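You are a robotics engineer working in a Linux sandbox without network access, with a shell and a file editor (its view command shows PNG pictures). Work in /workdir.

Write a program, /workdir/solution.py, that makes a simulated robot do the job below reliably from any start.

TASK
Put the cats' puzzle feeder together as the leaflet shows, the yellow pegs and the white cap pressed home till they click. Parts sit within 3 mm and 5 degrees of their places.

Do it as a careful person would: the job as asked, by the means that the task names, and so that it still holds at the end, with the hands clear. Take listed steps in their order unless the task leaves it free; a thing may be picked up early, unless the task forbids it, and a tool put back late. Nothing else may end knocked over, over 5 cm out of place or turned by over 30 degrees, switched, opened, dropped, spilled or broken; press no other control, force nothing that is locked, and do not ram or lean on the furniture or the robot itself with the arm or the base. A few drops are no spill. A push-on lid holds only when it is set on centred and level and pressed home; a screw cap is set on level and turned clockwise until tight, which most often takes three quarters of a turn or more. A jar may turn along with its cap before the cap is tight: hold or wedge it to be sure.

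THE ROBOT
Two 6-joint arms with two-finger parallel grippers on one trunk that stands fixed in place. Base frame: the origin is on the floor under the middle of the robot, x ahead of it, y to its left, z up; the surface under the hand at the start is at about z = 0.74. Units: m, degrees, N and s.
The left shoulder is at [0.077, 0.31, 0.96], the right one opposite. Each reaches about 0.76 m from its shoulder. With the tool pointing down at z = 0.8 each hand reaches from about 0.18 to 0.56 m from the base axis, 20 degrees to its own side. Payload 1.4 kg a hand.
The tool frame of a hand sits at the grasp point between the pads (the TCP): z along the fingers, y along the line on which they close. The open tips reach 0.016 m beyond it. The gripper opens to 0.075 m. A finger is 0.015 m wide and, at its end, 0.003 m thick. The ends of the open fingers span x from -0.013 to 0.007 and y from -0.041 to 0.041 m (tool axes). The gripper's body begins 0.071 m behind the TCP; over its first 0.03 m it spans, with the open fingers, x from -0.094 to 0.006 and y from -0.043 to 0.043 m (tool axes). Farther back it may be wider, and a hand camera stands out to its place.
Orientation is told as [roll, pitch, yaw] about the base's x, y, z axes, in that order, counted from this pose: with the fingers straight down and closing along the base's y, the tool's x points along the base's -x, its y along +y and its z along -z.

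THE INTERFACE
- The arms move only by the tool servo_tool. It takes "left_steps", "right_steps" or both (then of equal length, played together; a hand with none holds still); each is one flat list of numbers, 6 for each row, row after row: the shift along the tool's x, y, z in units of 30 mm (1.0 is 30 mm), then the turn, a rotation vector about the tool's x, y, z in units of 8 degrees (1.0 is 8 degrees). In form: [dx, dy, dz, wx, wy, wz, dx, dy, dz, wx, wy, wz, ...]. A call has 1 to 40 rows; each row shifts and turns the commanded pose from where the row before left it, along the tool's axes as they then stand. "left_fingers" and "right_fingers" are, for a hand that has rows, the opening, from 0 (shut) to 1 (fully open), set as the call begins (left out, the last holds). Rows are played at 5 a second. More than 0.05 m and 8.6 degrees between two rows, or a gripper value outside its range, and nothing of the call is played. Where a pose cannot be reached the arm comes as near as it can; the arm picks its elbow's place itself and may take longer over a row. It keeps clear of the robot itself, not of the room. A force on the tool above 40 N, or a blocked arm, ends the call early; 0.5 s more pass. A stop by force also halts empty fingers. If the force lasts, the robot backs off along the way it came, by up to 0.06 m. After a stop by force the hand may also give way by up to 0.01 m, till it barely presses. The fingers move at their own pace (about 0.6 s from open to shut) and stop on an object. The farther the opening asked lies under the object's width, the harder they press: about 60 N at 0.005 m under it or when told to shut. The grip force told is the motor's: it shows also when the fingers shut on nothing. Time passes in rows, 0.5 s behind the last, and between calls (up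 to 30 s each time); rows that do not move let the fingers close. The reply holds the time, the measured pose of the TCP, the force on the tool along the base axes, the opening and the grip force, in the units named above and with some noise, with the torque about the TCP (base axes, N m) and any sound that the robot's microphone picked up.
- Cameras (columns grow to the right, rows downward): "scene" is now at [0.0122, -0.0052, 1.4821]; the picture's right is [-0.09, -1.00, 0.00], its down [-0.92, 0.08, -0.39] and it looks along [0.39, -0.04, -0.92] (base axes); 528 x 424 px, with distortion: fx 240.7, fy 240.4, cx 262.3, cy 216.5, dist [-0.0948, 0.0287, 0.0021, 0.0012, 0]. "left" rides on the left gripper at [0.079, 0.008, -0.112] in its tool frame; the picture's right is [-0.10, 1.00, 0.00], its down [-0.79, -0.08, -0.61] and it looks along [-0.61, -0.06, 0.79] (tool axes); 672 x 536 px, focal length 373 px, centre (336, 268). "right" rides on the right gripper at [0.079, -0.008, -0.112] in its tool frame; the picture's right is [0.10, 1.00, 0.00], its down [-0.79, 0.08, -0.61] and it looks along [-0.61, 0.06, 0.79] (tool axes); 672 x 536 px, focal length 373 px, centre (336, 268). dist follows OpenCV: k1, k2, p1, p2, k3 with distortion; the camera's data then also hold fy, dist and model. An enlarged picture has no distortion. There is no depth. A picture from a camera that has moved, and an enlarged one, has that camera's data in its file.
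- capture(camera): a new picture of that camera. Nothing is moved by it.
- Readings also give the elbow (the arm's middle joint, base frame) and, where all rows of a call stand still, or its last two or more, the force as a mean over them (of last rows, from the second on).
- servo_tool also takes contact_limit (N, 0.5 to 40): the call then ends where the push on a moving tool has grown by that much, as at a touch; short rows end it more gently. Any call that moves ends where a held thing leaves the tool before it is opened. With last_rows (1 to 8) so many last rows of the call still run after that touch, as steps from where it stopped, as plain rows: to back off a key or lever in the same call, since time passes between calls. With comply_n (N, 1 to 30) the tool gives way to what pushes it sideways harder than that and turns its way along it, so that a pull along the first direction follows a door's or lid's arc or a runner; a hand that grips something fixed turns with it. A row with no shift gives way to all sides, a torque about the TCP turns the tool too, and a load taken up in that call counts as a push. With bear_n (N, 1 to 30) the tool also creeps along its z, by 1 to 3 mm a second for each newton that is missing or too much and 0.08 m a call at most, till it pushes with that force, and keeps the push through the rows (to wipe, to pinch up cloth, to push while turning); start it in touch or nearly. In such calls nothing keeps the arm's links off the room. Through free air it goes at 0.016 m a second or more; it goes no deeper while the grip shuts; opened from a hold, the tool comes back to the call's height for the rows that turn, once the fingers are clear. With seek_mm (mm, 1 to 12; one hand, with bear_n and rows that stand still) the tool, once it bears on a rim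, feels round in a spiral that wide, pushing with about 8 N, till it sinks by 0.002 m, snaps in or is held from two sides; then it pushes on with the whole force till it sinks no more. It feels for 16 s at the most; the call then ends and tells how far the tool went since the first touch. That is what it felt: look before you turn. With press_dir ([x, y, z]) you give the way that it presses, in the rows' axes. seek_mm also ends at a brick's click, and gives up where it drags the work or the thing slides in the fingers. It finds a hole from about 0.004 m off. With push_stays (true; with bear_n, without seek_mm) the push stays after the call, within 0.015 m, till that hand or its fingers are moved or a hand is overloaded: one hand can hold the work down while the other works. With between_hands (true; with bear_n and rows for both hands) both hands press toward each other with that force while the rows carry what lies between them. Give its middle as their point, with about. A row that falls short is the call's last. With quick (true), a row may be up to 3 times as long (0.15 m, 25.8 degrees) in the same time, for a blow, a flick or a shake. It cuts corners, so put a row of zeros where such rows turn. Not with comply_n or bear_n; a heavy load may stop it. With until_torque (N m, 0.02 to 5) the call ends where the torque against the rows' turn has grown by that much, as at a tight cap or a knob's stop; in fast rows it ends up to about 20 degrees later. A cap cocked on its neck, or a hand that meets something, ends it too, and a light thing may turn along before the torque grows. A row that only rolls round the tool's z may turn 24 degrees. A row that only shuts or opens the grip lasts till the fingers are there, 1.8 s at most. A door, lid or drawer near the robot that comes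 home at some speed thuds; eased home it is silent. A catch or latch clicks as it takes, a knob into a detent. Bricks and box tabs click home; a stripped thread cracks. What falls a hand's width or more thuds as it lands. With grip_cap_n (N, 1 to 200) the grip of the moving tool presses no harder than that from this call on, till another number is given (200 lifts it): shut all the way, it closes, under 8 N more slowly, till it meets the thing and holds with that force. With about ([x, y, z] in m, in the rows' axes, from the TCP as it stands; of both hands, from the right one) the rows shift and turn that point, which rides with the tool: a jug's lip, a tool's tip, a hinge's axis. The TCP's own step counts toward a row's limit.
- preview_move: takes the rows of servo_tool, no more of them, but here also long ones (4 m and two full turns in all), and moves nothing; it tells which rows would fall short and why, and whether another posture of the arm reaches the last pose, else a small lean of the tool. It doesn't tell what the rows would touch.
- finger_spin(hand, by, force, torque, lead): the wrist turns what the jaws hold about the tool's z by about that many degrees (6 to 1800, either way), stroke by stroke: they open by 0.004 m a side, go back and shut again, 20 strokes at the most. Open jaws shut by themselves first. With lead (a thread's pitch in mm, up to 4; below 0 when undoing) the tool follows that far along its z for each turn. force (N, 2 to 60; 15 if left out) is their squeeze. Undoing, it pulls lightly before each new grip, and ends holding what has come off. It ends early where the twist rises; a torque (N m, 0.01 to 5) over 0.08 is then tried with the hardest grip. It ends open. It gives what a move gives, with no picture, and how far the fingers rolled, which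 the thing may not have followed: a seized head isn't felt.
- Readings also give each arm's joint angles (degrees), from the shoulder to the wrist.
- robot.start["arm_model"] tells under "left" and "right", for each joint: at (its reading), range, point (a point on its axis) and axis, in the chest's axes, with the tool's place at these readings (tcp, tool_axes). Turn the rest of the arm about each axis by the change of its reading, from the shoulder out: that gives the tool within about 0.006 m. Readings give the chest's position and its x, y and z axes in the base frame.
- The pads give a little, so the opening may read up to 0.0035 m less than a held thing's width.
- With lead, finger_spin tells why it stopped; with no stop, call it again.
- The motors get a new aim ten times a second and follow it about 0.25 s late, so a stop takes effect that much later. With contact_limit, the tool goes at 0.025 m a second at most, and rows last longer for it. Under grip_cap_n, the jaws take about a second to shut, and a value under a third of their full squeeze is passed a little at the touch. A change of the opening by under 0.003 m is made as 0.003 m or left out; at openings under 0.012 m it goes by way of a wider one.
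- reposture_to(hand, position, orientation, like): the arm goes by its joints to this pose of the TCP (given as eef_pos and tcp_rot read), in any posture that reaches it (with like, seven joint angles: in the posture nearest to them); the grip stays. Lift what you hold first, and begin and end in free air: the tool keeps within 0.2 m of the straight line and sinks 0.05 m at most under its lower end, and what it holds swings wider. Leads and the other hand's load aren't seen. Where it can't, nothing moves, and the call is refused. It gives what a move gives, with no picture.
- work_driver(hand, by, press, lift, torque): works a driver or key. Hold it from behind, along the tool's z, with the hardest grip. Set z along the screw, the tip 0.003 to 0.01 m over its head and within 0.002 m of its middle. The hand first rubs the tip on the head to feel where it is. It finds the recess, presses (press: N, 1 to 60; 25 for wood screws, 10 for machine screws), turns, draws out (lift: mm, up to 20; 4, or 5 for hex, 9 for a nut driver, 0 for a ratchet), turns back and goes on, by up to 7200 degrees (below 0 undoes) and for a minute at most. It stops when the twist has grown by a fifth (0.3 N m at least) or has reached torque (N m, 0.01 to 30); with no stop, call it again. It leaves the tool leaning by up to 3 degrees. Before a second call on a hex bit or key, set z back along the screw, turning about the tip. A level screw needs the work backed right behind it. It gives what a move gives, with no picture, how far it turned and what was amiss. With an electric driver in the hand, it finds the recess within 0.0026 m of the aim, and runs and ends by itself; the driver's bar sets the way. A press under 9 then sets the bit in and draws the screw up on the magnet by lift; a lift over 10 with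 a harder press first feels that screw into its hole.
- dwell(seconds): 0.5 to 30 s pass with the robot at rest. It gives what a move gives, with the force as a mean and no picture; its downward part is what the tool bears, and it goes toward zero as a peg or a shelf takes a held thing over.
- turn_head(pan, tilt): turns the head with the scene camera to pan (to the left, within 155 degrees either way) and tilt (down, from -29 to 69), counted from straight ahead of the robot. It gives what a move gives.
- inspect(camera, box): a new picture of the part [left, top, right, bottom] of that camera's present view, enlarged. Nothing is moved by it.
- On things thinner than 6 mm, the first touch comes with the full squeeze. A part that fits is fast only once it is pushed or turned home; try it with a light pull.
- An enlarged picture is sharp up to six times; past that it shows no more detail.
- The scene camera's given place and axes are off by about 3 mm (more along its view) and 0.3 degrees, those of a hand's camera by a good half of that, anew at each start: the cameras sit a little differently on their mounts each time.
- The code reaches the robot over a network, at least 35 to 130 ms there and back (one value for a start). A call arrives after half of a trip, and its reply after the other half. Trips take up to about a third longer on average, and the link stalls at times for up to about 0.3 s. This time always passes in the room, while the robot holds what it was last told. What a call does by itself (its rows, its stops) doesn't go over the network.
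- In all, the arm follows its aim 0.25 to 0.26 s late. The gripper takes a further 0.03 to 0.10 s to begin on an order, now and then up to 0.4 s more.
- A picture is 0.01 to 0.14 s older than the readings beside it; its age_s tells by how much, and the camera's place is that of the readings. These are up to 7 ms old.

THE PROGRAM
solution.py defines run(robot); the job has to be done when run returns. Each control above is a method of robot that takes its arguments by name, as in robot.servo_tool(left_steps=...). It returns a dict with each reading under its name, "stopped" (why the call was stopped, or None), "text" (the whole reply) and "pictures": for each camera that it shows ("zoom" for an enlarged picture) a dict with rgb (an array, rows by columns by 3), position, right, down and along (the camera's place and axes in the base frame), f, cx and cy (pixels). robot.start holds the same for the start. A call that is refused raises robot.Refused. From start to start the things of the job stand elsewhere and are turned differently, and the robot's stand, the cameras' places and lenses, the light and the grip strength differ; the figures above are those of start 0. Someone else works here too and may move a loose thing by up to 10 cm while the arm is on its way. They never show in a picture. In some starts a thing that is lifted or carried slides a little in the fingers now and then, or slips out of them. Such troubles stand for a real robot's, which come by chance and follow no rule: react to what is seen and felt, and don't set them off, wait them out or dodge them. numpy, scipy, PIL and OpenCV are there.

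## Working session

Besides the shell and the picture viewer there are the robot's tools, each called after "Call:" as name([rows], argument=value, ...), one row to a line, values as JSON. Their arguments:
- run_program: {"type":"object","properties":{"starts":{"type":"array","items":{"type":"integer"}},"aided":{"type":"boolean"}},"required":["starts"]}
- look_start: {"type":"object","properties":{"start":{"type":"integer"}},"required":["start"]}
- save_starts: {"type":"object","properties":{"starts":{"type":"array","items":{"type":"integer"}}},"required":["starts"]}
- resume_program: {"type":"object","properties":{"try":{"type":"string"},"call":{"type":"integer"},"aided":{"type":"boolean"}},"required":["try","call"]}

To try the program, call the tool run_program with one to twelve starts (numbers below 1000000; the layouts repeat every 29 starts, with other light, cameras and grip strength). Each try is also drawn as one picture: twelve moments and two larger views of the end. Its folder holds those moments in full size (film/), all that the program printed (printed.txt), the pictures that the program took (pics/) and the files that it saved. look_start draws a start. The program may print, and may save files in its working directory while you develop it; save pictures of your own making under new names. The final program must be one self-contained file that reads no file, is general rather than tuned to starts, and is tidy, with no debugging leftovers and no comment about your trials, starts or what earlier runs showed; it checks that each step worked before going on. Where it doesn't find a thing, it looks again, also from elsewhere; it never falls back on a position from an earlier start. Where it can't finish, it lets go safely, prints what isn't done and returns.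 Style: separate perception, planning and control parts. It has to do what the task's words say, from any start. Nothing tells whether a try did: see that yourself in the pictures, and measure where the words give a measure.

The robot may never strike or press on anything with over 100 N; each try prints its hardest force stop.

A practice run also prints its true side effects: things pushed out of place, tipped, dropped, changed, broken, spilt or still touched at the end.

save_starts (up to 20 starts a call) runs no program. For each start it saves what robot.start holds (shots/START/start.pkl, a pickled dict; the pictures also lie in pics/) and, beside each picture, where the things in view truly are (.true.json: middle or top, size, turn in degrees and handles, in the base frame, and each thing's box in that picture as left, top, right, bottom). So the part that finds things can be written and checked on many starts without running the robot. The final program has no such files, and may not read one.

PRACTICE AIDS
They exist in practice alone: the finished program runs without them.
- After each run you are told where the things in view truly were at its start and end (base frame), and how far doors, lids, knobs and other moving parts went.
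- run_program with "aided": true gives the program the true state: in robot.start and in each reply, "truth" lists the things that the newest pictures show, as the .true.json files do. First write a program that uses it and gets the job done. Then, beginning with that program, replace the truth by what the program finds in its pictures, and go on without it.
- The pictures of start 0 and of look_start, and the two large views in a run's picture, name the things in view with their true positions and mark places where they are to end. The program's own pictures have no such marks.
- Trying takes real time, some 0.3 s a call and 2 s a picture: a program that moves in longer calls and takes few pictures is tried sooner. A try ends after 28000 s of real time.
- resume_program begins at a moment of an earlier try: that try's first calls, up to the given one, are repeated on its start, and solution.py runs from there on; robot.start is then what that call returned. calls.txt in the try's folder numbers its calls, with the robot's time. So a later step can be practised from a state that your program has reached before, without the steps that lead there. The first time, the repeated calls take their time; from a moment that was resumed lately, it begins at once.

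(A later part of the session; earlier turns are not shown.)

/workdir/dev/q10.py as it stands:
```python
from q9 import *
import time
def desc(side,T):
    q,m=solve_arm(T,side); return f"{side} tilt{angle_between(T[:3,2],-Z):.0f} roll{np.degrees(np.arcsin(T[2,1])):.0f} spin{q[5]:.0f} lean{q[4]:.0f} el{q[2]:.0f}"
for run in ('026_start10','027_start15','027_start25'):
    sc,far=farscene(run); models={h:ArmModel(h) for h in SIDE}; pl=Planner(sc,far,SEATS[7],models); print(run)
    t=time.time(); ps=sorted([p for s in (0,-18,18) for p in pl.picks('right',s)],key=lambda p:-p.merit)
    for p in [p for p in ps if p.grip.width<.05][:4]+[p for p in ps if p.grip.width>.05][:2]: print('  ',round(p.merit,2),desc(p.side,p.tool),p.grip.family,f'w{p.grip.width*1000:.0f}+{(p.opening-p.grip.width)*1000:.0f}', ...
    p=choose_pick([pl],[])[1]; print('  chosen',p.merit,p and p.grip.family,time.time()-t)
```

View /workdir/v/m.png

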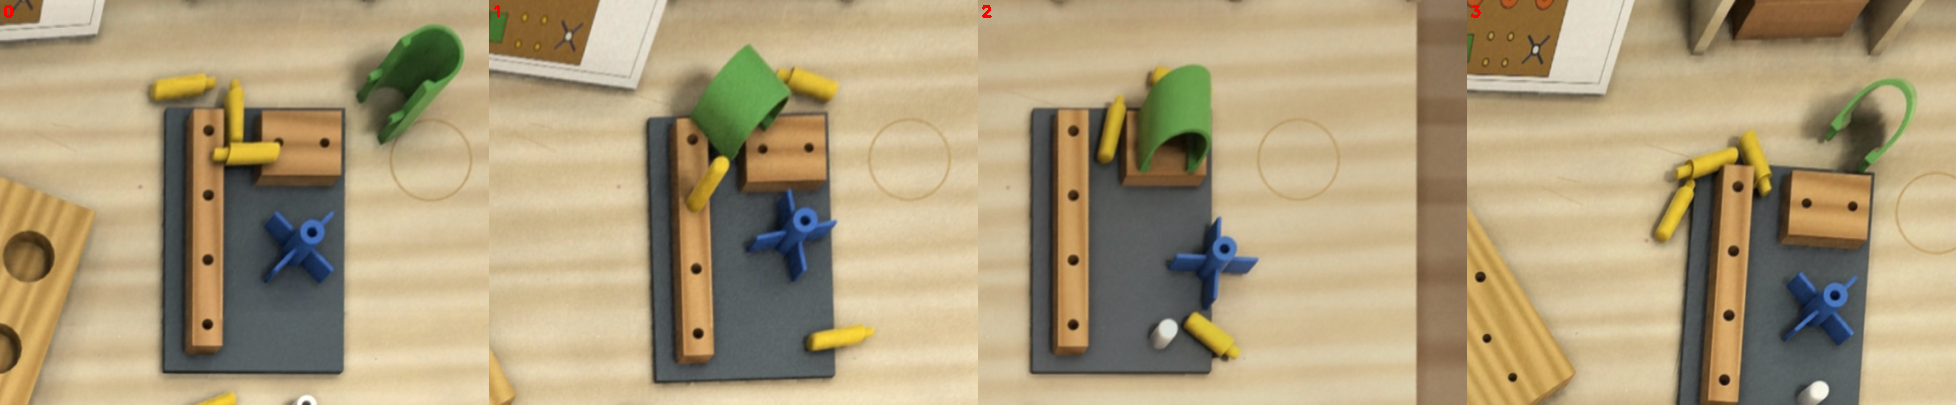

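```bash
cd /workdir && cat src/h_control.py
```

```text
# ======================================================================================================================
# Control: the head and the arms
# ======================================================================================================================

class Setback(Exception):
    """A step didn't work."""


class Stopped(Setback):
    """The robot ended a move early."""


class Head:
    """The scene camera."""
    TILT = 57
    FIELD = box_corners((0.19, -0.66, TABLE), (SHELVES, 0.66, TABLE + 0.06))

    def __init__(self, robot):
        self.robot, self.pan, self.tiles, self.correction = robot, None, [], np.eye(4)

    def turn_to(self, pan):
        """Turns the head, and lays out the tiles that cover the table in its picture."""
        self.robot.turn_head(pan=pan, tilt=self.TILT)
        picture = self.robot.capture(camera="scene")["pictures"]["scene"]
        lens = np.array([[picture["f"], 0, picture["cx"]], [0, picture.get("fy", picture["f"]), picture["cy"]], Z])
        pixels = cv2.projectPoints(apply(inverse(camera_pose(picture)), self.FIELD), np.zeros(3), np.zeros(3), lens,
                                   np.array(picture.get("dist", np.zeros(5))))[0][:, 0]
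        size = np.array(picture["rgb"].shape[1::-1])
        low, step = np.maximum(pixels.min(0), 2), (np.minimum(pixels.max(0), size - 2) - np.maximum(pixels.min(0), 2)) / (4, 2)
        self.tiles = [np.int32([*(low + step * cell - 2), *(low + step * cell + step + 2)]).tolist()
                      for cell in itertools.product(range(4), range(2))]
        self.pan = pan

    def overview(self, pan=0):
        if pan != self.pan:
            self.turn_to(pan)
        picture = stitch([self.robot.inspect(camera="scene", box=box)["pictures"]["zoom"] for box in self.tiles])
        camera = camera_pose(picture) @ self.correction
        gains = white_balance(View.of(picture, camera))
        return without_glare(View.of(picture, camera, gains), gains[0])


class Arm:
    """One arm. It is moved by the true poses of its tool, and looks through its hand's camera."""

    def __init__(self, robot, side):
        self.robot, self.side, self.model = robot, side, ArmModel(side)
        self.take_in(robot.start)
        picture = robot.start["pictures"][side]
        self.given_mount = self.mount = inverse(self.read) @ camera_pose(picture)
        self.lens, self.gains = View.of(picture, self.mount), np.ones(3)
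        self.held = None  # the part in the fingers, in the tool's frame
        self.clicked = False  # whether a click was heard since the last grip

    def take_in(self, reply):
        roll, pitch, yaw = reply[self.side + "_tcp_rot"]
        self.read = pose(rot(Z, yaw) @ rot(Y, pitch) @ rot(X, roll) @ DOWN, reply[self.side + "_eef_pos"])
        self.width = reply[self.side + "_grip_width"]

    def listen(self, reply):
        self.clicked |= "snap" in reply["text"]
        return reply

    @property
    def tool(self):
        return self.model.true(self.read)

    @property
    def eye(self):
        return (self.tool @ self.mount)[:3, 3]

    @property
    def load(self):
        """The held part, in the base frame."""
        return self.held.within(self.tool)

    def play(self, poses, width=None, **options):
        """Moves the tool by the steps between read poses."""
        steps = inverse(poses[:-1]) @ poses[1:]
        rows = np.c_[steps[:, :3, 3] / 0.03, np.degrees(rotvec_of(steps[:, :3, :3])) / 8]
        if width is not None:
            options[self.side + "_fingers"] = float(np.clip(width / OPEN, 0, 1))
        for first in range(0, len(rows), 40):
            options[self.side + "_steps"] = rows[first:first + 40].ravel().tolist()
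            reply = self.listen(self.robot.servo_tool(**options))
            self.take_in(reply)
            if self.held and self.width < 0.0015:
                lost, self.held = self.held, None
                raise Setback(f"the {lost.kind.name} slipped out")
            if reply["stopped"]:
                raise Stopped(f"the {self.side} arm was stopped: {reply['stopped']}")

    def stay(self, rows, width=None, **options):
        self.play(np.array([self.read] * (rows + 1)), width, **options)

    def go(self, goal, step=0.02, width=None):
        """Moves in a straight line; slowly, and with a pause at the end, where the arm is nearly stretched."""
        read = self.model.read(goal)
        if elbow_angle(self.side, read) < LEAST_ELBOW:
            raise Setback(f"the {self.side} arm doesn't reach that far")
        if elbow_angle(self.side, read) > STEADY_ELBOW:
            return self.play(blend(self.read, read, step), width)
        return self.play(np.concatenate([blend(self.read, read, min(step, 0.006)), [read] * 5]), width)

    def shift(self, offset, step=0.01):
        self.go(shifted(self.tool, offset), step)

    def rise(self, height, direction=Z):
        """Draws back by that much, and inward as far as the reach asks for. After a push, that takes more than one go."""
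        inward = -unit(from_shoulder(self.side, self.tool[:3, 3]))
        goals = shifted(self.tool, height * direction + np.outer(np.arange(0, 0.05, 0.002), inward))
        goal = goals[np.argmax(elbow_angle(self.side, self.model.read(goals)) > LEAST_ELBOW + 4)]
        for _ in range(3):
            if (goal - self.tool)[:3, 3] @ direction > 0.01:
                self.go(goal, 0.012)

    def close_in(self, offset):
        """A step down that makes up for most of a small error aside; all of it would overshoot."""
        self.shift(offset * (0.7, 0.7, 1), 0.007)

    def reach(self, goal, way):
        """The last of the way to a grip. The joints' friction holds the tool back, so it aims a little farther."""
        self.shift((goal - self.tool)[:3, 3] + 0.002 * way, 0.005)
        if (goal - self.tool)[:3, 3] @ way > 0.0005:
            self.shift((goal - self.tool)[:3, 3] + 0.001 * way, 0.005)

    def swing(self, goal, width=None):
        way = joint_way(self.side, self.read, self.model.read(goal))
        pause = 8 * int(elbow_angle(self.side, way[-1]) < STEADY_ELBOW)
        self.play(np.concatenate([way, way[-1:].repeat(pause, 0)]), width)

    def travel(self, goal, relief, width=None):
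        """Goes up as far as needed, across, and down to the goal."""
        points = hand_points(max(self.width, width or 0))[::2]
        if self.held:
            points = np.vstack([points, self.held.skin()[::5]])
        first, last = clear_stations(self.model, np.array([self.tool, goal]), relief, points)
        if gap(self.tool, first)[0] > 0.004:
            self.go(first, 0.03)
        self.swing(last, width)
        if gap(last, goal)[0] > 0.004:
            self.go(goal, 0.03)

    @property
    def parking(self):
        """The pose beside the table in which the arm is out of the way and out of the head's view."""
        return self.model.true(forward(np.array([70 * SIDE[self.side], 0, 95, 75, 0, 0]), self.side))

    @property
    def standby(self):
        """The pose over the arm's end of the table in which the head can see the board."""
        point = np.array([0.3, 0.43 * SIDE[self.side], 0.93])
        return pose(facing(self.side, point, 5, 0), point)

    def grip(self, width):
        """Shuts the fingers on something of about that width; a thin wall that is curved holds them farther apart."""
        self.clicked = False
        self.stay(3, 0.0)
        if not max(width - 0.0045, 0.0015) < self.width < max(width + 0.004, 0.012):
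            raise Setback(f"the {self.side} fingers shut to {self.width:.4f} m instead of {width:.4f} m")

    def let_go(self):
        """Opens the fingers a little; in a gap less far, so that they don't jam in it."""
        self.held, wanted = None, min(self.width + RELEASE, OPEN)
        self.stay(2, wanted)
        if self.width < wanted - 0.0015:
            log('  HEMMED', wanted * 1000, self.width * 1000)  #dbg
            self.stay(2, self.width - 0.005)

    def press(self, force, rows):
        """Bears straight down. The push builds up over some seconds, and stays."""
        self.stay(rows, bear_n=force, press_dir=(-self.tool[2, :3]).tolist())

    def ease(self):
        """Ends a push: a stop at a touch brings the soft arm's aim back to where the tool is."""
        with suppress(Stopped):
            self.play(raised(self.read, -0.0036 * np.arange(7)), contact_limit=0.5)

    def press_till_click(self, rows, shoves):
        """Bears down, and then shoves ever harder, up to the robot's own limit of force at most."""
        with suppress(Stopped):
            self.press(30, rows)
            for _ in range(shoves):
                if not self.clicked:
                    self.play(raised(self.read, -0.0075 * np.arange(3)))
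        self.ease()

    def look(self, point=None, radius=0.0):
        """A picture, enlarged round a point if one is given, and the pixels in it that the hand hides."""
        if point is None:
            picture = self.listen(self.robot.capture(camera=self.side))["pictures"][self.side]
        else:
            point = apply(inverse(self.tool), point)
            half = np.clip(radius * self.lens.scale(point), 50, 260) * np.array([1.25, 1])
            middle = np.clip(self.lens.project(point), half, self.lens.size - half)
            box = np.int32([*(middle - half), *(middle + half)]).tolist()
            picture = self.listen(self.robot.inspect(camera=self.side, box=box))["pictures"]["zoom"]
        self.read = camera_pose(picture) @ inverse(self.given_mount)
        view = View.of(picture, self.tool @ self.mount, self.gains)
        return view, hand_mask(view, self.tool, self.width + 0.0015 * bool(self.held))

    def calibrate_camera(self):
        """Finds the camera's colour cast and its true place on the hand, by looking at the fingers over the table."""
        for y in (0.27, 0.33, 0.21):
            self.swing(pose(rot(Z, 20 * SIDE[self.side]) @ rot(Y, -5) @ DOWN, (0.22, y * SIDE[self.side], 0.93)), OPEN)
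            self.gains = np.ones(3)
            view, _ = self.look()
            self.gains = white_balance(view)
            offset = find_fingers(replace(view, rgb=view.rgb * np.float32(self.gains), camera=self.mount), self.width)
            if offset is not None:
                self.mount = shifted(self.mount, -offset)
                return

    def find_board(self, scene, board, slack):
        """Looks at the board near where it is expected, and learns from it how far off the arm is.

        slack scales how far the board itself may be from there. Returns the board's pose.
        """
        view, hidden = self.look()
        parts = [p for p in scene.loose if view.local(p.position)[2] > 0.05] + ([self.load] if self.held else [])
        hidden |= view.cover([piece for part in parts for piece in part.pieces()], 5)
        tool, origin = self.tool, board[:3, 3]
        spread = self.model.spread(self.read, origin) + spread_of((0.002 * slack, 0.002 * slack, 0.0004), (0.1, 0.1, 0.5 * slack))
        seen, remaining, share = spot_board(view, board, scene.seated, hidden, spread)
        surprise = twist_between(board, seen)
        if share < 0.45:
            raise Setback(f"the {self.side} hand doesn't see the board where it was")
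        if surprise @ np.linalg.solve(spread, surprise) < 40:
            self.model.learn(self.read, board, seen, spread, remaining)
        return self.tool @ inverse(tool) @ seen

    def find_part(self, part, spread, loose):
        """Looks for a part near where it is expected."""
        view, hidden = self.look(part.position, part.kind.radius + 0.03)
        seen = spot_part(view, part, hidden, spread, loose)
        if seen.score < 0.5:
            raise Setback(f"the {self.side} hand doesn't see the {part.kind.name} where it was")
        return seen

    def check_part(self, part, spread, cover=()):
        """Measures a part that has just been seen or placed; cover is what else hides it."""
        view, hidden = self.look(part.position, part.kind.radius + 0.012)
        return polish(view, part, hidden | view.cover(cover, 12), spread, (0.005, 0.003, 0.002, 0.001, 0.0006))

    def check_held(self, slack):
        """Measures how the held part sits in the fingers."""
        view, hidden = self.look(self.load.position, self.held.kind.radius + 0.012)
        self.held = spot_held(view, self.tool, self.held, hidden, slack)


# ======================================================================================================================
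# Control: the steps of the job
# ======================================================================================================================

LOOKING_HEIGHT = 0.045  # from how far above its grip a hand first looks at a thing


def grasp(arm, pick, scene):
    """Grips a loose part. If it lies otherwise than planned for, returns its pose and leaves it."""
    part = pick.part
    arm.travel(raised(pick.tool, LOOKING_HEIGHT), Relief.of(scene), pick.opening)
    seen = arm.find_part(part, spread_of((0.008, 0.008, 0.003), 6), loose=True)
    moved = np.linalg.norm(seen.position - part.position) > 0.018
    if moved or turn_apart(part.kind, seen.pose, part.pose) > 14:
        found = replace(seen, pose=pose(seen.pose[:3, :3], seen.position if moved else part.position))
        return raised(found.pose, part.skin()[:, 2].min() - found.skin()[:, 2].min())
    goal = motion_onto(part, seen) @ pick.tool
    up, aside = way_in(goal), -pick.scoop * goal[:3, 1]
    sunk = -Relief(scene.supports(), []).room(pick.tool, paired(TIP_POINTS, pick.opening))
    grounded = sunk > -0.003 * abs(goal[2, 1])  # the hand has to follow its lower finger down as that closes
    goal = shifted(goal, max(sunk, 0) / up[2] * up)
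    arm.go(shifted(goal, 0.024 * up + aside))
    closer = arm.check_part(seen, spread_of((0.003, 0.003, 0.002), 2))
    if closer.score < 0.35:
        raise Setback(f"the {part.kind.name} has moved")
    goal = shifted(goal, closer.position - seen.position)
    arm.close_in(goal[:3, 3] + 0.010 * up + aside - arm.tool[:3, 3])
    arm.reach(goal, -up)
    if (arm.tool - goal)[:3, 3] @ up > 0.007:
        raise Setback(f"the fingers have landed on something beside the {part.kind.name}")
    if grounded:
        arm.press(5, 4)
    arm.grip(pick.grip.width)
    arm.held = gripped(closer, arm.tool, pick.grip)
    if grounded:
        arm.ease()
    return None


def put_down(arm, move, relief):
    arm.travel(raised(move.tool, 0.03), relief)
    arm.go(raised(move.tool, 0.002), 0.01)
    arm.press(2, 3)
    arm.ease()
    arm.let_go()
    arm.rise(0.05, way_in(arm.tool))


def take_over(taker, giver, grip):
    """Grips the part that the other hand offers."""
    offered = giver.load
    taker.go(backed(offered.pose @ grip.tool, 0.05))
    seen = taker.find_part(offered, spread_of(0.007, 3), loose=False)
    goal = motion_onto(offered, seen) @ offered.pose @ grip.tool
    taker.go(backed(goal, 0.024))
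    fingers = [apply(motion_onto(offered, seen) @ giver.tool, piece) for piece in hand_pieces(giver.width)]
    closer = taker.check_part(seen, spread_of(0.003, 2), fingers)
    goal = shifted(goal, closer.position - seen.position)
    taker.go(backed(goal, 0.008), 0.008)
    taker.reach(goal, goal[:3, 2])
    held = gripped(closer, taker.tool, grip)
    taker.grip(grip.width)
    taker.held = held


def hand_over(giver, taker, move, relief):
    """Passes the held part on. Each hand comes in from its own side, and the one that ends empty leaves."""
    taking = move.taking
    waiting = backed(move.tool @ taking.tool, 0.045)
    giver.travel(shifted(move.tool, 0.07 * SIDE[giver.side] * Y), relief)
    taker.travel(shifted(waiting, 0.06 * SIDE[taker.side] * Y), relief, taking.opening)
    giver.go(move.tool)
    giver.check_held(1)
    try:
        take_over(taker, giver, taking.grip)
    finally:
        empty = giver if taker.held else taker
        empty.let_go()
        empty.go(backed(empty.tool, 0.05), 0.015)
        empty.shift(0.08 * SIDE[empty.side] * Y, 0.03)
        empty.travel(empty.parking, relief)
    taker.check_held(1.5)


class Insertion:
    """Brings a held part to its seat: it lands it, sees whether it is over its opening, and only then presses."""
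    ATTEMPTS = 8

    def __init__(self, arm, planner, seat):
        self.arm, self.planner, self.scene, self.seat, self.kind = arm, planner, planner.scene, seat, seat.kind
        self.board, self.bias = self.scene.board, np.zeros(3)

    @property
    def goal(self):
        return self.seat.within(self.board)

    @property
    def depth(self):
        """How far the part's foot is in."""
        return self.goal.entry[2] - self.arm.load.foot[2]

    def measure_part(self, slack):
        if self.seat.sunk > 0:
            self.arm.held.sunk = min(self.depth, self.seat.sunk)
        self.arm.check_held(slack)

    def measure(self, slack):
        self.measure_part(slack)
        self.board = self.arm.find_board(self.scene, self.board, slack)
        if gap(self.board, self.scene.board)[0] > 0.02:
            raise Setback("the board has moved")

    def hover(self):
        """Brings the part high over its seat. Tells whether it still sits in the fingers as it did."""
        arm, before = self.arm, self.arm.held
        move = self.planner.seating(arm.side, arm.held, arm.width)
        if not move:
            raise Setback(f"the {self.kind.name} can't be seated as it is held")
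        arm.travel(raised(move.tool, self.kind.depth + 0.048), self.planner.relief)
        self.measure(1)
        return turn_apart(self.kind, before.pose, arm.held.pose) < 10

    def land(self):
        """Comes down in one steady descent, till the part touches or is in."""
        arm = self.arm
        arm.go(shifted(motion_onto(arm.load, self.goal) @ arm.tool, (self.kind.depth + 0.017) * Z + self.bias), 0.015)
        self.measure(0.5)
        for height in (0.007, -0.002):
            arm.close_in(self.goal.entry + self.bias + height * Z - arm.load.foot)
        arm.press(4, 3 if self.kind.clicks else 5)

    def press_home(self):
        """Tells whether the part went in. One that is to click is then never drawn out again: it would lift the board."""
        arm = self.arm
        if not self.kind.clicks:
            arm.press(8, 4 + int(self.kind.depth / 0.003))
            arm.ease()
            self.measure(0.5)
            return self.depth > min(self.kind.depth - 0.0035, 0.014)
        arm.press_till_click(rows=8, shoves=0)
        if not arm.clicked:
            self.measure_part(0.5)
            log('  depth', self.depth * 1000)  #dbg
            if self.depth < 0.0062:
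                return False
            arm.press_till_click(rows=20, shoves=3)
        return True

    def settle(self):
        """Presses the landed part home if it stands over its opening; else notes by how much it missed and lifts it."""
        arm = self.arm
        self.measure(0.5)
        foot, entry = arm.load.foot, self.goal.entry
        miss = landing_miss(foot, entry, arm.eye)
        log('landed', self.kind.name, 'foot-entry', foot - entry, 'miss', miss, 'tilt', angle_between(arm.load.pose[:3, 2], self.board[:3, 2]))  #dbg
        aside = np.linalg.norm([miss[:2], (foot - entry)[:2]], axis=1)
        if (arm.clicked or self.depth > 0.003 or aside.min() < self.kind.capture + 0.0005) and self.press_home():
            return True
        error = [miss[:2], (foot - entry)[:2]][int(self.depth > 0.003)]
        self.bias[:2] -= 0.6 * error * min(1, 0.003 / np.linalg.norm(error))
        arm.rise(0.04 + self.depth)
        return False

    def carry_out(self, landed=False):
        if landed and self.settle():
            return self.finish()
        for _ in range(self.ATTEMPTS):
            if self.hover():
                self.land()
                if self.settle():
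                    return self.finish()
        raise Setback(f"the {self.kind.name} doesn't go in")

    def finish(self):
        """Lets go, and checks that the part sits in its place."""
        arm = self.arm
        arm.let_go()
        if arm.clicked:
            self.scene.seated.append(self.seat)
        arm.rise(0.045)
        if arm.clicked:
            return
        with_part = replace(self.scene, seated=self.scene.seated + [self.seat])
        self.board = arm.find_board(with_part, self.board, 1)
        seen = arm.check_part(self.goal, spread_of(0.003, 3))
        off = seen.position - self.goal.position
        log('finish', self.kind.name, off, turn_apart(self.kind, seen.pose, self.goal.pose), seen.score)  #dbg
        if self.kind is CAP or (self.kind is PEG and off[2] > 0.001):
            raise Setback(f"the {self.kind.name} hasn't clicked")
        if seen.score < 0.4 or np.linalg.norm(off) > 0.005:
            raise Setback(f"the {self.kind.name} doesn't sit right")
        self.scene.seated.append(self.seat)


def drag_board(arm, drag, scene):
    relief = Relief.of(scene)
    arm.travel(raised(drag.tool, 0.055), relief, drag.width + RELEASE)
    board = arm.find_board(scene, scene.board, 1)
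    if gap(board, scene.board)[0] > 0.02:
        raise Setback("the board has moved")
    goal = board @ inverse(scene.board) @ drag.tool
    arm.go(raised(goal, 0.02))
    for height in (0.009, 0):
        arm.close_in((raised(goal, height) - arm.tool)[:3, 3])
    arm.grip(drag.width)
    arm.play(arm.model.read(drag.motions @ arm.tool))
    arm.let_go()
    arm.rise(0.05)
    scene.board = drag.motions[-1] @ scene.board


# ======================================================================================================================
# Control: the job
# ======================================================================================================================

class Job:
    """Looks at the table, does the next thing that is due, and looks again."""
    TRIES = 11  # for each seat
    DRAGS = 6
    PANS = (0, 15, -15)
    LOOKOUTS = [(0.3, 0.55), (0.55, 0.55), (0.68, 0.35), (0.45, 0.3), (0.28, 0.2), (0.4, 0.0), (0.62, 0.05)]

    def __init__(self, robot):
        self.robot, self.head = robot, Head(robot)
        self.arms = {side: Arm(robot, side) for side in SIDE}
        self.models = {side: arm.model for side, arm in self.arms.items()}
        self.scene, self.drags, self.failed_picks = None, 0, []

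    @property
    def seated(self):
        return self.scene.seated if self.scene else []

    def prepare(self):
        """Gets the arms out of the view, and calibrates the cameras and the arms on the board."""
        for arm in self.arms.values():
            arm.calibrate_camera()
            arm.swing(arm.parking)
        for pan in self.PANS:
            view = self.head.overview(pan)
            board = find_board(view, [], view.cover([]))
            if board is not None:
                self.head.correction = level_camera(view, board)
                break
        self.look_round()
        relief = Relief.of(self.scene)
        for arm in self.arms.values():
            for spin, tilt in ((0, 10), (-50, 5), (50, 5), (0, 35)):
                tool = vantage(arm.model, relief, apply(self.scene.board, BOARD_TOP * Z), 0.15, spin, tilt)
                if tool is not None:
                    arm.travel(tool, relief)
                    with suppress(Setback):
                        arm.find_board(self.scene, self.scene.board, 0.2)
            arm.travel(arm.parking, relief)

    def look_round(self):
        """Surveys the table; if the board or the next part isn't found, also with the head turned aside."""
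        scene = None
        for pan in self.PANS:
            scene = survey(self.head.overview(pan), self.seated) or scene
            if scene and (not scene.due() or scene.parts(scene.due()[0].kind)):
                break
        if not scene:
            raise Setback("the board isn't to be seen")
        self.scene = scene

    def search(self, kind):
        """Looks for a part that the head doesn't see with the hands' cameras, from place to place."""
        relief = Relief.of(self.scene)
        for side, arm in self.arms.items():
            for x, y in self.LOOKOUTS:
                tool = vantage(arm.model, relief, np.array([x, y * SIDE[side], TABLE]), 0.17)
                if tool is not None:
                    arm.travel(tool, relief, OPEN)
                    view, hidden = arm.look()
                    self.scene.loose += [p for p in find_loose(view, self.scene, [kind], hidden) if p.score > 0.72]
                    if self.scene.parts(kind):
                        return
            self.park(side)
        raise Setback(f"no {kind.name} is to be seen")

    def advance(self, seat):
        """Draws the board near if that is due; else takes a part to the seat, or to where that is easier from."""
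        if self.drags < self.DRAGS and remoteness(self.scene.board, self.seated) > 0.025:
            drag = plan_drag(self.scene, self.models)
            if drag:
                self.drags += 1
                return drag_board(self.arms[drag.side], drag, self.scene)
        if not self.scene.parts(seat.kind):
            self.search(seat.kind)
        standing = self.scene.standing_in(seat)
        planner, arm = self.fetch(seat, standing)
        self.scene.loose.remove(planner.part)
        if planner.part is standing:
            return Insertion(arm, planner, seat).carry_out(landed=True)
        arm.rise(0.045)
        arm.check_held(1.5)
        move = planner.onward(arm.side, arm.held, arm.width)
        if isinstance(move, Handover) and move:
            giver, arm = arm, self.arms[move.taking.side]
            hand_over(giver, arm, move, planner.relief)
            move = planner.seating(arm.side, arm.held, arm.width)
        if not move:
            raise Setback(f"there is no way on with the {seat.kind.name}")
        if isinstance(move, PutDown):
            return put_down(arm, move, planner.relief)
        return Insertion(arm, planner, seat).carry_out()

    def fetch(self, seat, standing):
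        """Grips the part that stands in the seat, or else the one with the best way there. Returns planner and arm."""
        for _ in range(3):
            if standing:
                planner = Planner(self.scene, standing, seat, self.models)
                pick = planner.pick_to_press()
            else:
                planners = [Planner(self.scene, part, seat, self.models) for part in self.scene.parts(seat.kind)]
                planner, pick = choose_pick(planners, self.failed_picks)
            if not pick:
                raise Setback(f"no {seat.kind.name} can be reached")
            self.park(other_side(pick.side))
            self.failed_picks.append(pick.tool)
            otherwise = grasp(self.arms[pick.side], pick, self.scene)
            self.failed_picks.pop()
            if otherwise is None:
                return planner, self.arms[pick.side]
            planner.part.pose = otherwise
        raise Setback(f"it isn't clear how the {seat.kind.name} lies")

    def park(self, side):
        arm = self.arms[side]
        if gap(arm.tool, arm.parking)[0] > 0.05:
            arm.travel(arm.parking, Relief.of(self.scene))

    def set_aside(self, arm, seat):
        """Sets the held part down on the table, after a look at where the board is now."""
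        arm.rise(0.05)
        arm.travel(arm.standby, Relief.of(self.scene))
        view = self.head.overview(0)
        board = find_board(view, self.seated, view.cover([]))
        if board is not None:
            self.scene.board = board
        arm.check_held(1.5)
        planner = Planner(self.scene, arm.load, seat, self.models)
        move = planner.put_down(arm.side, arm.held, arm.width) or planner.put_down(arm.side, arm.held, arm.width, True)
        if move:
            put_down(arm, move, planner.relief)

    def recover(self, seat):
        """After a setback, gets the hands clear; an empty one first, and the other sets down what it holds."""
        for arm in sorted(self.arms.values(), key=lambda a: a.held is not None):
            for _ in range(3):
                with suppress(Setback, self.robot.Refused):
                    if arm.held:
                        self.set_aside(arm, seat)
                    if not arm.held and gap(arm.tool, arm.parking)[0] > 0.05:
                        arm.let_go()
                        arm.rise(0.04, way_in(arm.tool))
                        self.park(arm.side)
            if arm.held:
                raise Setback(f"the {arm.held.kind.name} can't be set down")

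    def carry_out(self):
        self.prepare()
        tries = Counter()
        while (seat := next_seat(self.scene)) and tries[seat] < self.TRIES:
            tries[seat] += 1
            try:
                self.advance(seat)
                for side in SIDE:
                    self.park(side)
            except (Setback, self.robot.Refused) as trouble:
                print("Setback:", trouble)
                self.recover(seat)
            self.look_round()


def run(robot):
    job = Job(robot)
    try:
        job.carry_out()
    except (Setback, robot.Refused) as trouble:
        print("Stopped:", trouble)
    missing = Counter(seat.kind.name for seat in SEATS if seat not in job.seated)
    print("Not seated: " + ", ".join(f"{count} x {name}" for name, count in missing.items()) if missing else
          "The feeder is put together.")
```

```bash
cd /workdir && sed -n 420,630p src/g_planning.py
```

```text
        takings = []
        for grip in grips:
            tool, points = held.pose @ grip.tool, hand_points(grip.width + RELEASE)
            space = giver.query(apply(backed(tool, np.array([[0], [0.03]])), points), distance_upper_bound=0.012)[0].min()
            if space > 0.005 and not touches(self.kind, grip.tool, hand_points(grip.width + 0.009)):
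                takings.append(Pick(grip.merit - 0.8 * ramp(space, 0.012, 0.005), taker, tool, held, grip,
                                    min(grip.width + RELEASE, OPEN)))
        tilt, spin, lean = np.array(list(itertools.product(range(-15, 76, 15), range(-105, 106, 15), range(0, 76, 15)))).T
        offers = np.concatenate([pose(rot(X, -lean * SIDE[side]) @ facing(side, np.array(point), tilt, spin), point)
                                 for point in self.MEETINGS]) @ pose(position=-held.position)
        merits = self.meeting_merit(side, offers, width)
        offers, merits = offers[merits > NO_WAY / 2], merits[merits > NO_WAY / 2]
        best = Handover()
        for taking in sorted(takings, key=by_merit, reverse=True)[:24]:
            totals = merits + taking.merit - self.handover_cost
            hopeful = totals > best.merit
            totals[hopeful] += self.meeting_merit(taker, offers[hopeful] @ taking.tool, taking.opening)
            if totals.max(initial=NO_WAY) > max(best.merit, NO_WAY / 2):
                best = Handover(totals.max(), side, offers[np.argmax(totals)], taking)
        return best

    def meeting_merit(self, side, tools, width):
        """Rates a hand's poses for a handover: within easy reach, low, and with its wrist on its own side."""
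        margin = np.minimum(solve_arm(tools, side)[1], solve_arm(backed(tools, 0.06), side)[1])
        outward = apply(tools, (-0.04, 0, -0.17))[:, 1] * SIDE[side]
        merits = np.where((margin > 9) & (outward > 0.04) & (tools[:, 2, 2] < 0), 0.0, NO_WAY)
        fit = merits == 0
        merits[fit] = (room_merit(self.relief.room(tools[fit], hand_points(width)[::7], 0.02) - 0.02, 0.02)
                       - 0.5 * ramp(margin[fit], 25, 9) ** 2 - 0.3 * ramp(outward[fit], 0.12, 0.04)
                       - 2 * (tools[fit, 2, 3] - 0.85) + room_merit(trunk_room(tools[fit]) - 0.02, 0.02))
        return merits

    def free_spots(self, side):
        """Clear places on the table, and how well they suit the hand that is to pick the part up again."""
        server = max(SIDE, key=lambda s: self.seating_grips(s).merit.max(initial=NO_WAY))
        fetcher = other_side(server) if self.kind is PEG else server
        spots = np.array(list(itertools.product(np.arange(0.27, 0.55, 0.025), np.arange(-0.5, 0.51, 0.025), [TABLE])))
        inland = [cv2.pointPolygonTest(np.float32(self.scene.table[:, :2]), spot[:2], True) for spot in spots.tolist()]
        merits = (-4 * np.abs(reach_to(fetcher, spots) - 0.33) - 8 * np.maximum(reach_to(side, spots) - 0.45, 0)
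                  - 0.5 * ramp(np.array(inland), 0.13, 0.07) - 0.4 * (self.relief.above(spots, 0.08) < -0.002))
        merits[(np.array(inland) < 0.06) | (self.relief.above(spots, round(self.kind.radius + 0.02, 2)) < -0.002)] = NO_WAY
        best = np.argsort(-merits)[:6]
        return spots[best], merits[best]

    def put_down(self, side, held, width, anyhow=False):
        """How a hand sets the part down where, and turned so that, it is easier to take; or just somehow."""
        yaw, tilt, roll = np.array(list(itertools.product(ALL_ROUND, range(-35, 51, 5), (-15, 0, 15)))).T
        turns = pose(rot(Z, yaw) @ rot(Y, -tilt) @ rot(X, roll) @ DOWN)
        rests = rest_merit(self.kind, turns @ held.pose) - np.abs(roll) / 50 - self.PUT_DOWN_COST
        if anyhow:
            rests[(roll == 0) & (tilt % 15 == 0)] = 0
        turns, rests = turns[rests > NO_WAY / 2], rests[rests > NO_WAY / 2]
        feet = apply(turns, held.position)
        feet[:, 2] = apply(turns, held.skin())[..., 2].min(-1, initial=1)
        spots, spot_merits = self.free_spots(side)
        tools = shifted(turns, spots[:, None] - feet).reshape(-1, 4, 4)
        merits = np.add.outer(spot_merits, rests).ravel() + posture_merit(self.models[side], tools, load=0.1)
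        tools, merits = tools[merits > NO_WAY / 2], merits[merits > NO_WAY / 2]
        merits += room_merit(self.relief.room(tools, paired(TIP_POINTS, width + RELEASE)) + 0.001, 0.002)
        merits += room_merit(self.relief.body_room(tools, width + RELEASE), 0.012)
        return best_of(PutDown, side, merits, tools)

    def onward(self, side, held, width):
        """The best next move with the part in a hand."""
        best = self.seating(side, held, width)
        if best.merit < -self.handover_cost and self.kind not in (CUP, CAP):
            best = max(best, self.handover(side, held, width), key=by_merit)
        if best.merit < -self.PUT_DOWN_COST:
            best = max(best, self.put_down(side, held, width), key=by_merit)
        return best


def choose_pick(planners, failed):
    """The planner and the pick that promise the best way to the seat; picks like those that failed count less.

    A pick's merit counts twice, since one that fails may push the part out of reach.
    """
    best, best_merit = (None, Pick()), NO_WAY / 2
    for skews in ([0], [-18, 18], [-35, 35]):
        options = [(planner, pick) for planner in planners for side in SIDE for skew in skews
                   for pick in planner.picks(side, skew)]
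        for (_, pick), tool in itertools.product(options, failed):
            distance, angle = gap(pick.tool, tool)
            pick.merit -= 0.8 * ramp(distance + angle / 1000, 0.06, 0.0)
        options.sort(key=lambda option: -option[1].merit)
        routes = [(Planner.seating, 0, [o for o in options if o[1].grip.seats]),
                  (Planner.handover, planners[0].handover_cost, [o for o in options if o[1].grip.gives][:10]),
                  (Planner.put_down, Planner.PUT_DOWN_COST, options[:40])]
        for onward, cost, fitting in routes:
            for planner, pick in fitting:
                if 2 * pick.merit - cost > best_merit + 0.2:
                    held = Part(planner.kind, inverse(pick.grip.tool))
                    merit = 2 * pick.merit + onward(planner, pick.side, held, pick.grip.width).merit
                    if VERBOSE: print('   ', onward.__name__, pick.side, pick.grip.family, round(pick.merit, 2), round(merit, 2))  #dbg
                    if merit > best_merit:
                        best, best_merit = (planner, pick), merit
        if best_merit > -3 - max(skews) / 6:
            break
    return best


# ======================================================================================================================
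# Planning: the order of work, and drawing the board near
# ======================================================================================================================

# Which hand usually seats each kind, and how far from its shoulder it does so with ease.
SERVERS = {CUP: ("left", 0.54), LID: ("left", 0.54), TUNNEL: ("right", 0.50), PEG: ("left", 0.50),
           SPINNER: ("right", 0.51), CAP: ("right", 0.51)}

BOARD_DRAG = 0.125  # the radius at which the board's friction acts against turning


def next_seat(scene):
    """Of the seats that are due, one that a part stands in, or else the farthest; None once all is done."""
    return max(scene.due(), default=None, key=lambda seat: (
        scene.standing_in(seat) is not None, reach_to(SERVERS[seat.kind][0], seat.within(scene.board).position)))


def remoteness(boards, seated):
    """By how much the farthest empty seats lie beyond easy reach, for poses of the board."""
    beyond = [reach_to(SERVERS[seat.kind][0], apply(boards, seat.position)) - SERVERS[seat.kind][1]
              for seat in SEATS if seat not in seated]
    return 0.015 * np.log(np.sum(np.exp(np.array(beyond) / 0.015), 0) / 2)


def board_handles(seated):
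    """Where the board can be pinched: by the axle, or by the walls round empty wells.

    Gives the middle, the width, the ways in which the fingers can close, and how far they may be tilted.
    """
    handles = [((*AXLE, 0.046), 0.008, ALL_ROUND, 40)] if is_free(AXLE, seated) else []
    if all(is_free(well, seated) for well in WELLS):
        handles += [((x, 0.0893, 0.023), 0.0213, (0, 180), 20) for x, _ in WELLS]
        handles += [((x, 0.055, 0.023), width, (90, 270), 20)
                    for x, width in ((-0.1318, 0.0363), (-0.045, 0.0426), (0.045, 0.0426), (0.1318, 0.0363))]
    return handles


def trailed(board, handle, shifts, steps=24):
    """The board's poses while it is drawn along each shift by a handle that lets it swivel."""
    boards = [np.broadcast_to(board, (len(shifts), 4, 4))]
    for _ in range(steps):
        point = apply(boards[-1], handle)
        lever = (point - boards[-1][:, :3, 3]) * (1, 1, 0)
        swivel = np.cross(lever, shifts / steps) / (BOARD_DRAG ** 2 + np.sum(lever ** 2, -1, keepdims=True))
        boards.append(shifted(turned_about(boards[-1], point, turn(swivel)), shifts / steps))
    return np.stack(boards, 1)


@dataclass(eq=False)
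class Drag(Move):
    """Pinching the board, and the motions that draw it near."""
    width: float = 0.0
    motions: np.ndarray = None


def from_board(boards, points):
    """How far points on the table are from the board's sides, for poses of the board."""
    beyond = np.abs(apply(inverse(boards), points)[..., :2]) - BOARD_HALF
    return np.linalg.norm(np.maximum(beyond, 0), axis=-1)


def awkwardness(boards, seated, obstacles):
    """The remoteness of poses of the board; being hemmed in by other things adds to it."""
    crowding = ramp(from_board(boards, obstacles).min(-1), 0.045, 0.005) ** 2
    return np.maximum(remoteness(boards, seated), -0.01) + 0.06 * crowding


def sweep_merit(boards, obstacles, front):
    """Rates ways of the board by how far it keeps from other things; from those near it, it may only move away."""
    now, least = from_board(boards[0, 0], obstacles), from_board(boards[:, 1:], obstacles).min(1)
    fit = np.all(least >= np.minimum(now - 0.001, 0.012), 1) & (apply(boards[:, -1], BOARD_PIECE)[..., 0].min(1) > front)
    return np.where(fit, -0.8 * ramp(least - np.minimum(now, 0.03), 0, -0.018).max(1), NO_WAY)


def plan_drag(scene, models):
    """The drag that brings the empty seats best within reach without the board's meeting anything."""
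    relief = Relief.of(scene)
    beside_board = [part.skin() for part in scene.loose if part.position[2] < TABLE + BOARD_TOP + 0.005
                    or from_board(scene.board, part.position) > 0]
    ground = Relief(scene.trays + scene.walls, beside_board)
    obstacles = ground.outlines()
    obstacles = obstacles[from_board(scene.board, obstacles) < 0.3]
    shifts = np.array(list(itertools.product(np.arange(-0.24, 0.061, 0.015), np.arange(-0.18, 0.181, 0.015), [0])))
    best = Drag()
    for middle, width, spins, steepest in board_handles(scene.seated):
        boards = trailed(scene.board, np.array(middle), shifts)
        gains = awkwardness(scene.board, scene.seated, obstacles) - awkwardness(boards[:, -1], scene.seated, obstacles)
        boards, merits = boards[gains > 0.02], (25 * gains - np.linalg.norm(shifts, axis=1))[gains > 0.02]
        if not len(boards):
            continue
        merits += sweep_merit(boards, obstacles, scene.table[:, 0].min() + 0.02)
        chosen = np.argsort(-merits)[:40]
        motions, merits = boards[chosen] @ inverse(scene.board), merits[chosen]
        spin, tilt = np.array(list(itertools.product(spins, range(-20, steepest + 1, 10)))).T
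        tools = scene.board @ backed(pose(rot(Z, spin) @ rot(Y, -tilt) @ DOWN, middle), 0.009)
        for side in SIDE:
            starts = (posture_merit(models[side], tools, load=0.15) - np.abs(tilt) / steepest * 0.3
                      + room_merit(relief.body_room(tools, width + RELEASE), 0.01))
            for k in np.argsort(-starts)[:min(6, np.sum(starts > NO_WAY / 2))]:
                ends = motions[:, -1] @ tools[k]
                totals = (merits + 0.4 * (starts[k] + posture_merit(models[side], ends, load=0.15))
                          + room_merit(ground.body_room(ends, width + RELEASE), 0.01))
                if totals.max() > max(best.merit, NO_WAY / 4):
                    best = Drag(totals.max(), side, tools[k], width, motions[np.argmax(totals)])
    return best
```

```bash
cd /workdir && cp -r src src_bak_031 && cd dev && python3 q10.py; cat q11.py; grep -n "ELBOW" ../src/f_hands.py ../src/b_robot.py; grep -n "FINGER\b\|^PALM\|^WRIST_AND" -A3 ../src/b_robot.py ../src/f_hands.py | head -40
```

```text
026_start10
   -1.87 right tilt40 roll30 spin-81 lean-23 el41 (0, 0, 17, 0, 9, 0, 14.5, -60, 0) w16+6 0
   -1.96 right tilt47 roll30 spin-83 lean-35 el40 (0, 0, 17, 0, 9, 0, 14.5, -50, 0) w16+6 0
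   -2.04 right tilt40 roll30 spin-81 lean-23 el41 (0, 0, 17, 0, 9, 0, 13, -60, 0) w15+6 0
   -2.05 right tilt31 roll-30 spin96 lean-5 el38 (0, 0, 17, 0, 9, 0, 14.5, 80, 0) w16+6 0
   -2.85 right tilt44 roll2 spin12 lean13 el37 (0, 0, 0, 0, 0, 9, 13, 134, 0) w58+14 0
   -3.8 right tilt42 roll2 spin-4 lean-1 el35 (0, 0, 0, 0, 0, 9, 13, 132, 0) w58+14 18
  chosen -1.8692060994293518 (0, 0, 17, 0, 9, 0, 14.5, -60, 0) 2.522465467453003
027_start15
   -3.48 right tilt40 roll-40 spin86 lean1 el35 (0, 0, -9, 0, 9, 0, 14.5, -90, 10) w16+9 0
   -3.62 right tilt42 roll-40 spin88 lean13 el39 (0, 0, -9, 0, 9, 0, 14.5, -80, 10) w16+9 0
   -3.91 right tilt40 roll40 spin-88 lean-4 el35 (0, 0, 17, 0, 9, 0, 14.5, 100, 10) w16+6 0
   -3.92 right tilt40 roll-40 spin88 lean3 el34 (0, 0, 17, 0, 9, 0, 14.5, -90, 10) w16+6 0
  chosen -3.481707180990735 (0, 0, -9, 0, 9, 0, 14.5, -90, 10) 0.899467945098877
027_start25
   -2.81 right tilt35 roll-35 spin78 lean-3 el32 (0, 0, 17, 0, 9, 0, 14.5, 90, 10) w16+9 0
   -2.93 right tilt40 roll-40 spin78 lean-4 el48 (0, 0, 17, 0, 9, 0, 14.5, 90, 5) w16+8 0
   -2.99 right tilt42 roll-35 spin83 lean21 el46 (0, 0, 17, 0, 9, 0, 14.5, 110, 10) w16+9 0
   -3.08 right tilt37 roll35 spin-100 lean-21 el37 (0, 0, 6, 0, 9, 0, 14.5, -70, 10) w16+7 0
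  chosen -2.8056682760133262 (0, 0, 17, 0, 9, 0, 14.5, 90, 10) 2.31864595413208
from q9 import *
def desc(side,T):
    q,m=solve_arm(T,side); return f"{side} tilt{angle_between(T[:3,2],-Z):.0f} roll{np.degrees(np.arcsin(T[2,1])):.0f} spin{q[5]:.0f} lean{q[4]:.0f} el{q[2]:.0f}"
for run in ('026_start10','027_start15','027_start25'):
    sc,far=farscene(run); models={h:ArmModel(h) for h in SIDE}; pl=Planner(sc,far,SEATS[7],models); print(run,far.tilt)
    part=replace(far,pose=levelled(far)); g=GRIPS[PEG]; T=part.pose@g.tool
    k=(np.abs(T[:,2,1])<.66)&(T[:,2,2]<-.45); g,T=g[k],T[k]; pm=posture_merit(models['right'],T); k=pm>-500; g,T,pm=g[k],T[k],pm[k]
    gaps=np.array([pl.finger_gap(T,g.width,s) for s in(1,-1)])
    for sel in (g.width>.05,g.bite>.014):
        idx=np.where(sel)[0]; idx=idx[np.argsort(-T[idx,2,2]*-1)] if sel is not None else idx
        if len(idx) and g.width[idx[0]]<.05: idx=idx[np.argsort(-pm[idx]+3*T[idx,2,1]**2)]
        for i in idx[:5]: print('  ',desc('right',T[i]),g.family[i],pm[i].round(2),gaps[:,i]*1000,(pl.relief.body_room(T[i],g.width[i]+.01)*1000).round(1))
../src/b_robot.py:10:STRAIGHT_ELBOW = FOREARM_BEND + 8  # the elbow is kept this far from its stretched position
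../src/b_robot.py:11:STEADY_ELBOW = 38  # when it is straighter than this, the arm swings for a while after a move
../src/b_robot.py:12:LEAST_ELBOW = 26  # when it is straighter than this, the joints' friction reads as a great force and stops the arm
../src/b_robot.py:75:    return q, np.minimum(margin, (q[..., 2] - STRAIGHT_ELBOW) / 2 - 100 * np.maximum(cosine - 1, 0))
../src/b_robot.py:17:FINGER = np.array([[15.5, -4, 4, 0, 2], [13.8, -5.4, 7, 0, 2.5], [-12.5, -25, 7, 0, 7.2], [-33, -49, 7, 2.5, 15.6],
../src/b_robot.py-18-                   [-45, -63, 7, 2, 20], [-52, -95, 7, 2, 24], [-70, -96, 7, 2, 24]]) / 1000
../src/b_robot.py-19-
../src/b_robot.py-20-
--
../src/b_robot.py:87:def finger_pieces(sign, offset, slices=FINGER):
../src/b_robot.py-88-    """A finger as convex pieces (corner points in the tool's frame), with its pad that far from the middle."""
../src/b_robot.py-89-    cuts = [box_corners((x0, sign * (offset + y0), z), (x1, sign * (offset + y1), z)) for z, x0, x1, y0, y1 in slices]
../src/b_robot.py-90-    return [np.vstack(pair) for pair in zip(cuts[:-1], cuts[1:])]
--
../src/b_robot.py:93:PALM = block((-95, -43, -100), (8, 43, -61))
../src/b_robot.py:94:WRIST_AND_CAMERA = [block((-85, -40, -260), (0, 40, -100)), block((70, -24, -142), (102, 24, -104)),
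../src/b_robot.py-95-                    block((0, -15, -150), (70, 15, -115))]
../src/b_robot.py-96-
../src/b_robot.py-97-
--
../src/f_hands.py:84:    pieces = finger_pieces(1, width / 2, FINGER[1:4]) + finger_pieces(-1, width / 2, FINGER[1:4])
../src/f_hands.py-85-
../src/f_hands.py-86-    def measure(hand, reach):
../src/f_hands.py-87-        points, normals = silhouette(view, [apply(hand, piece) for piece in pieces], 1.5)
```

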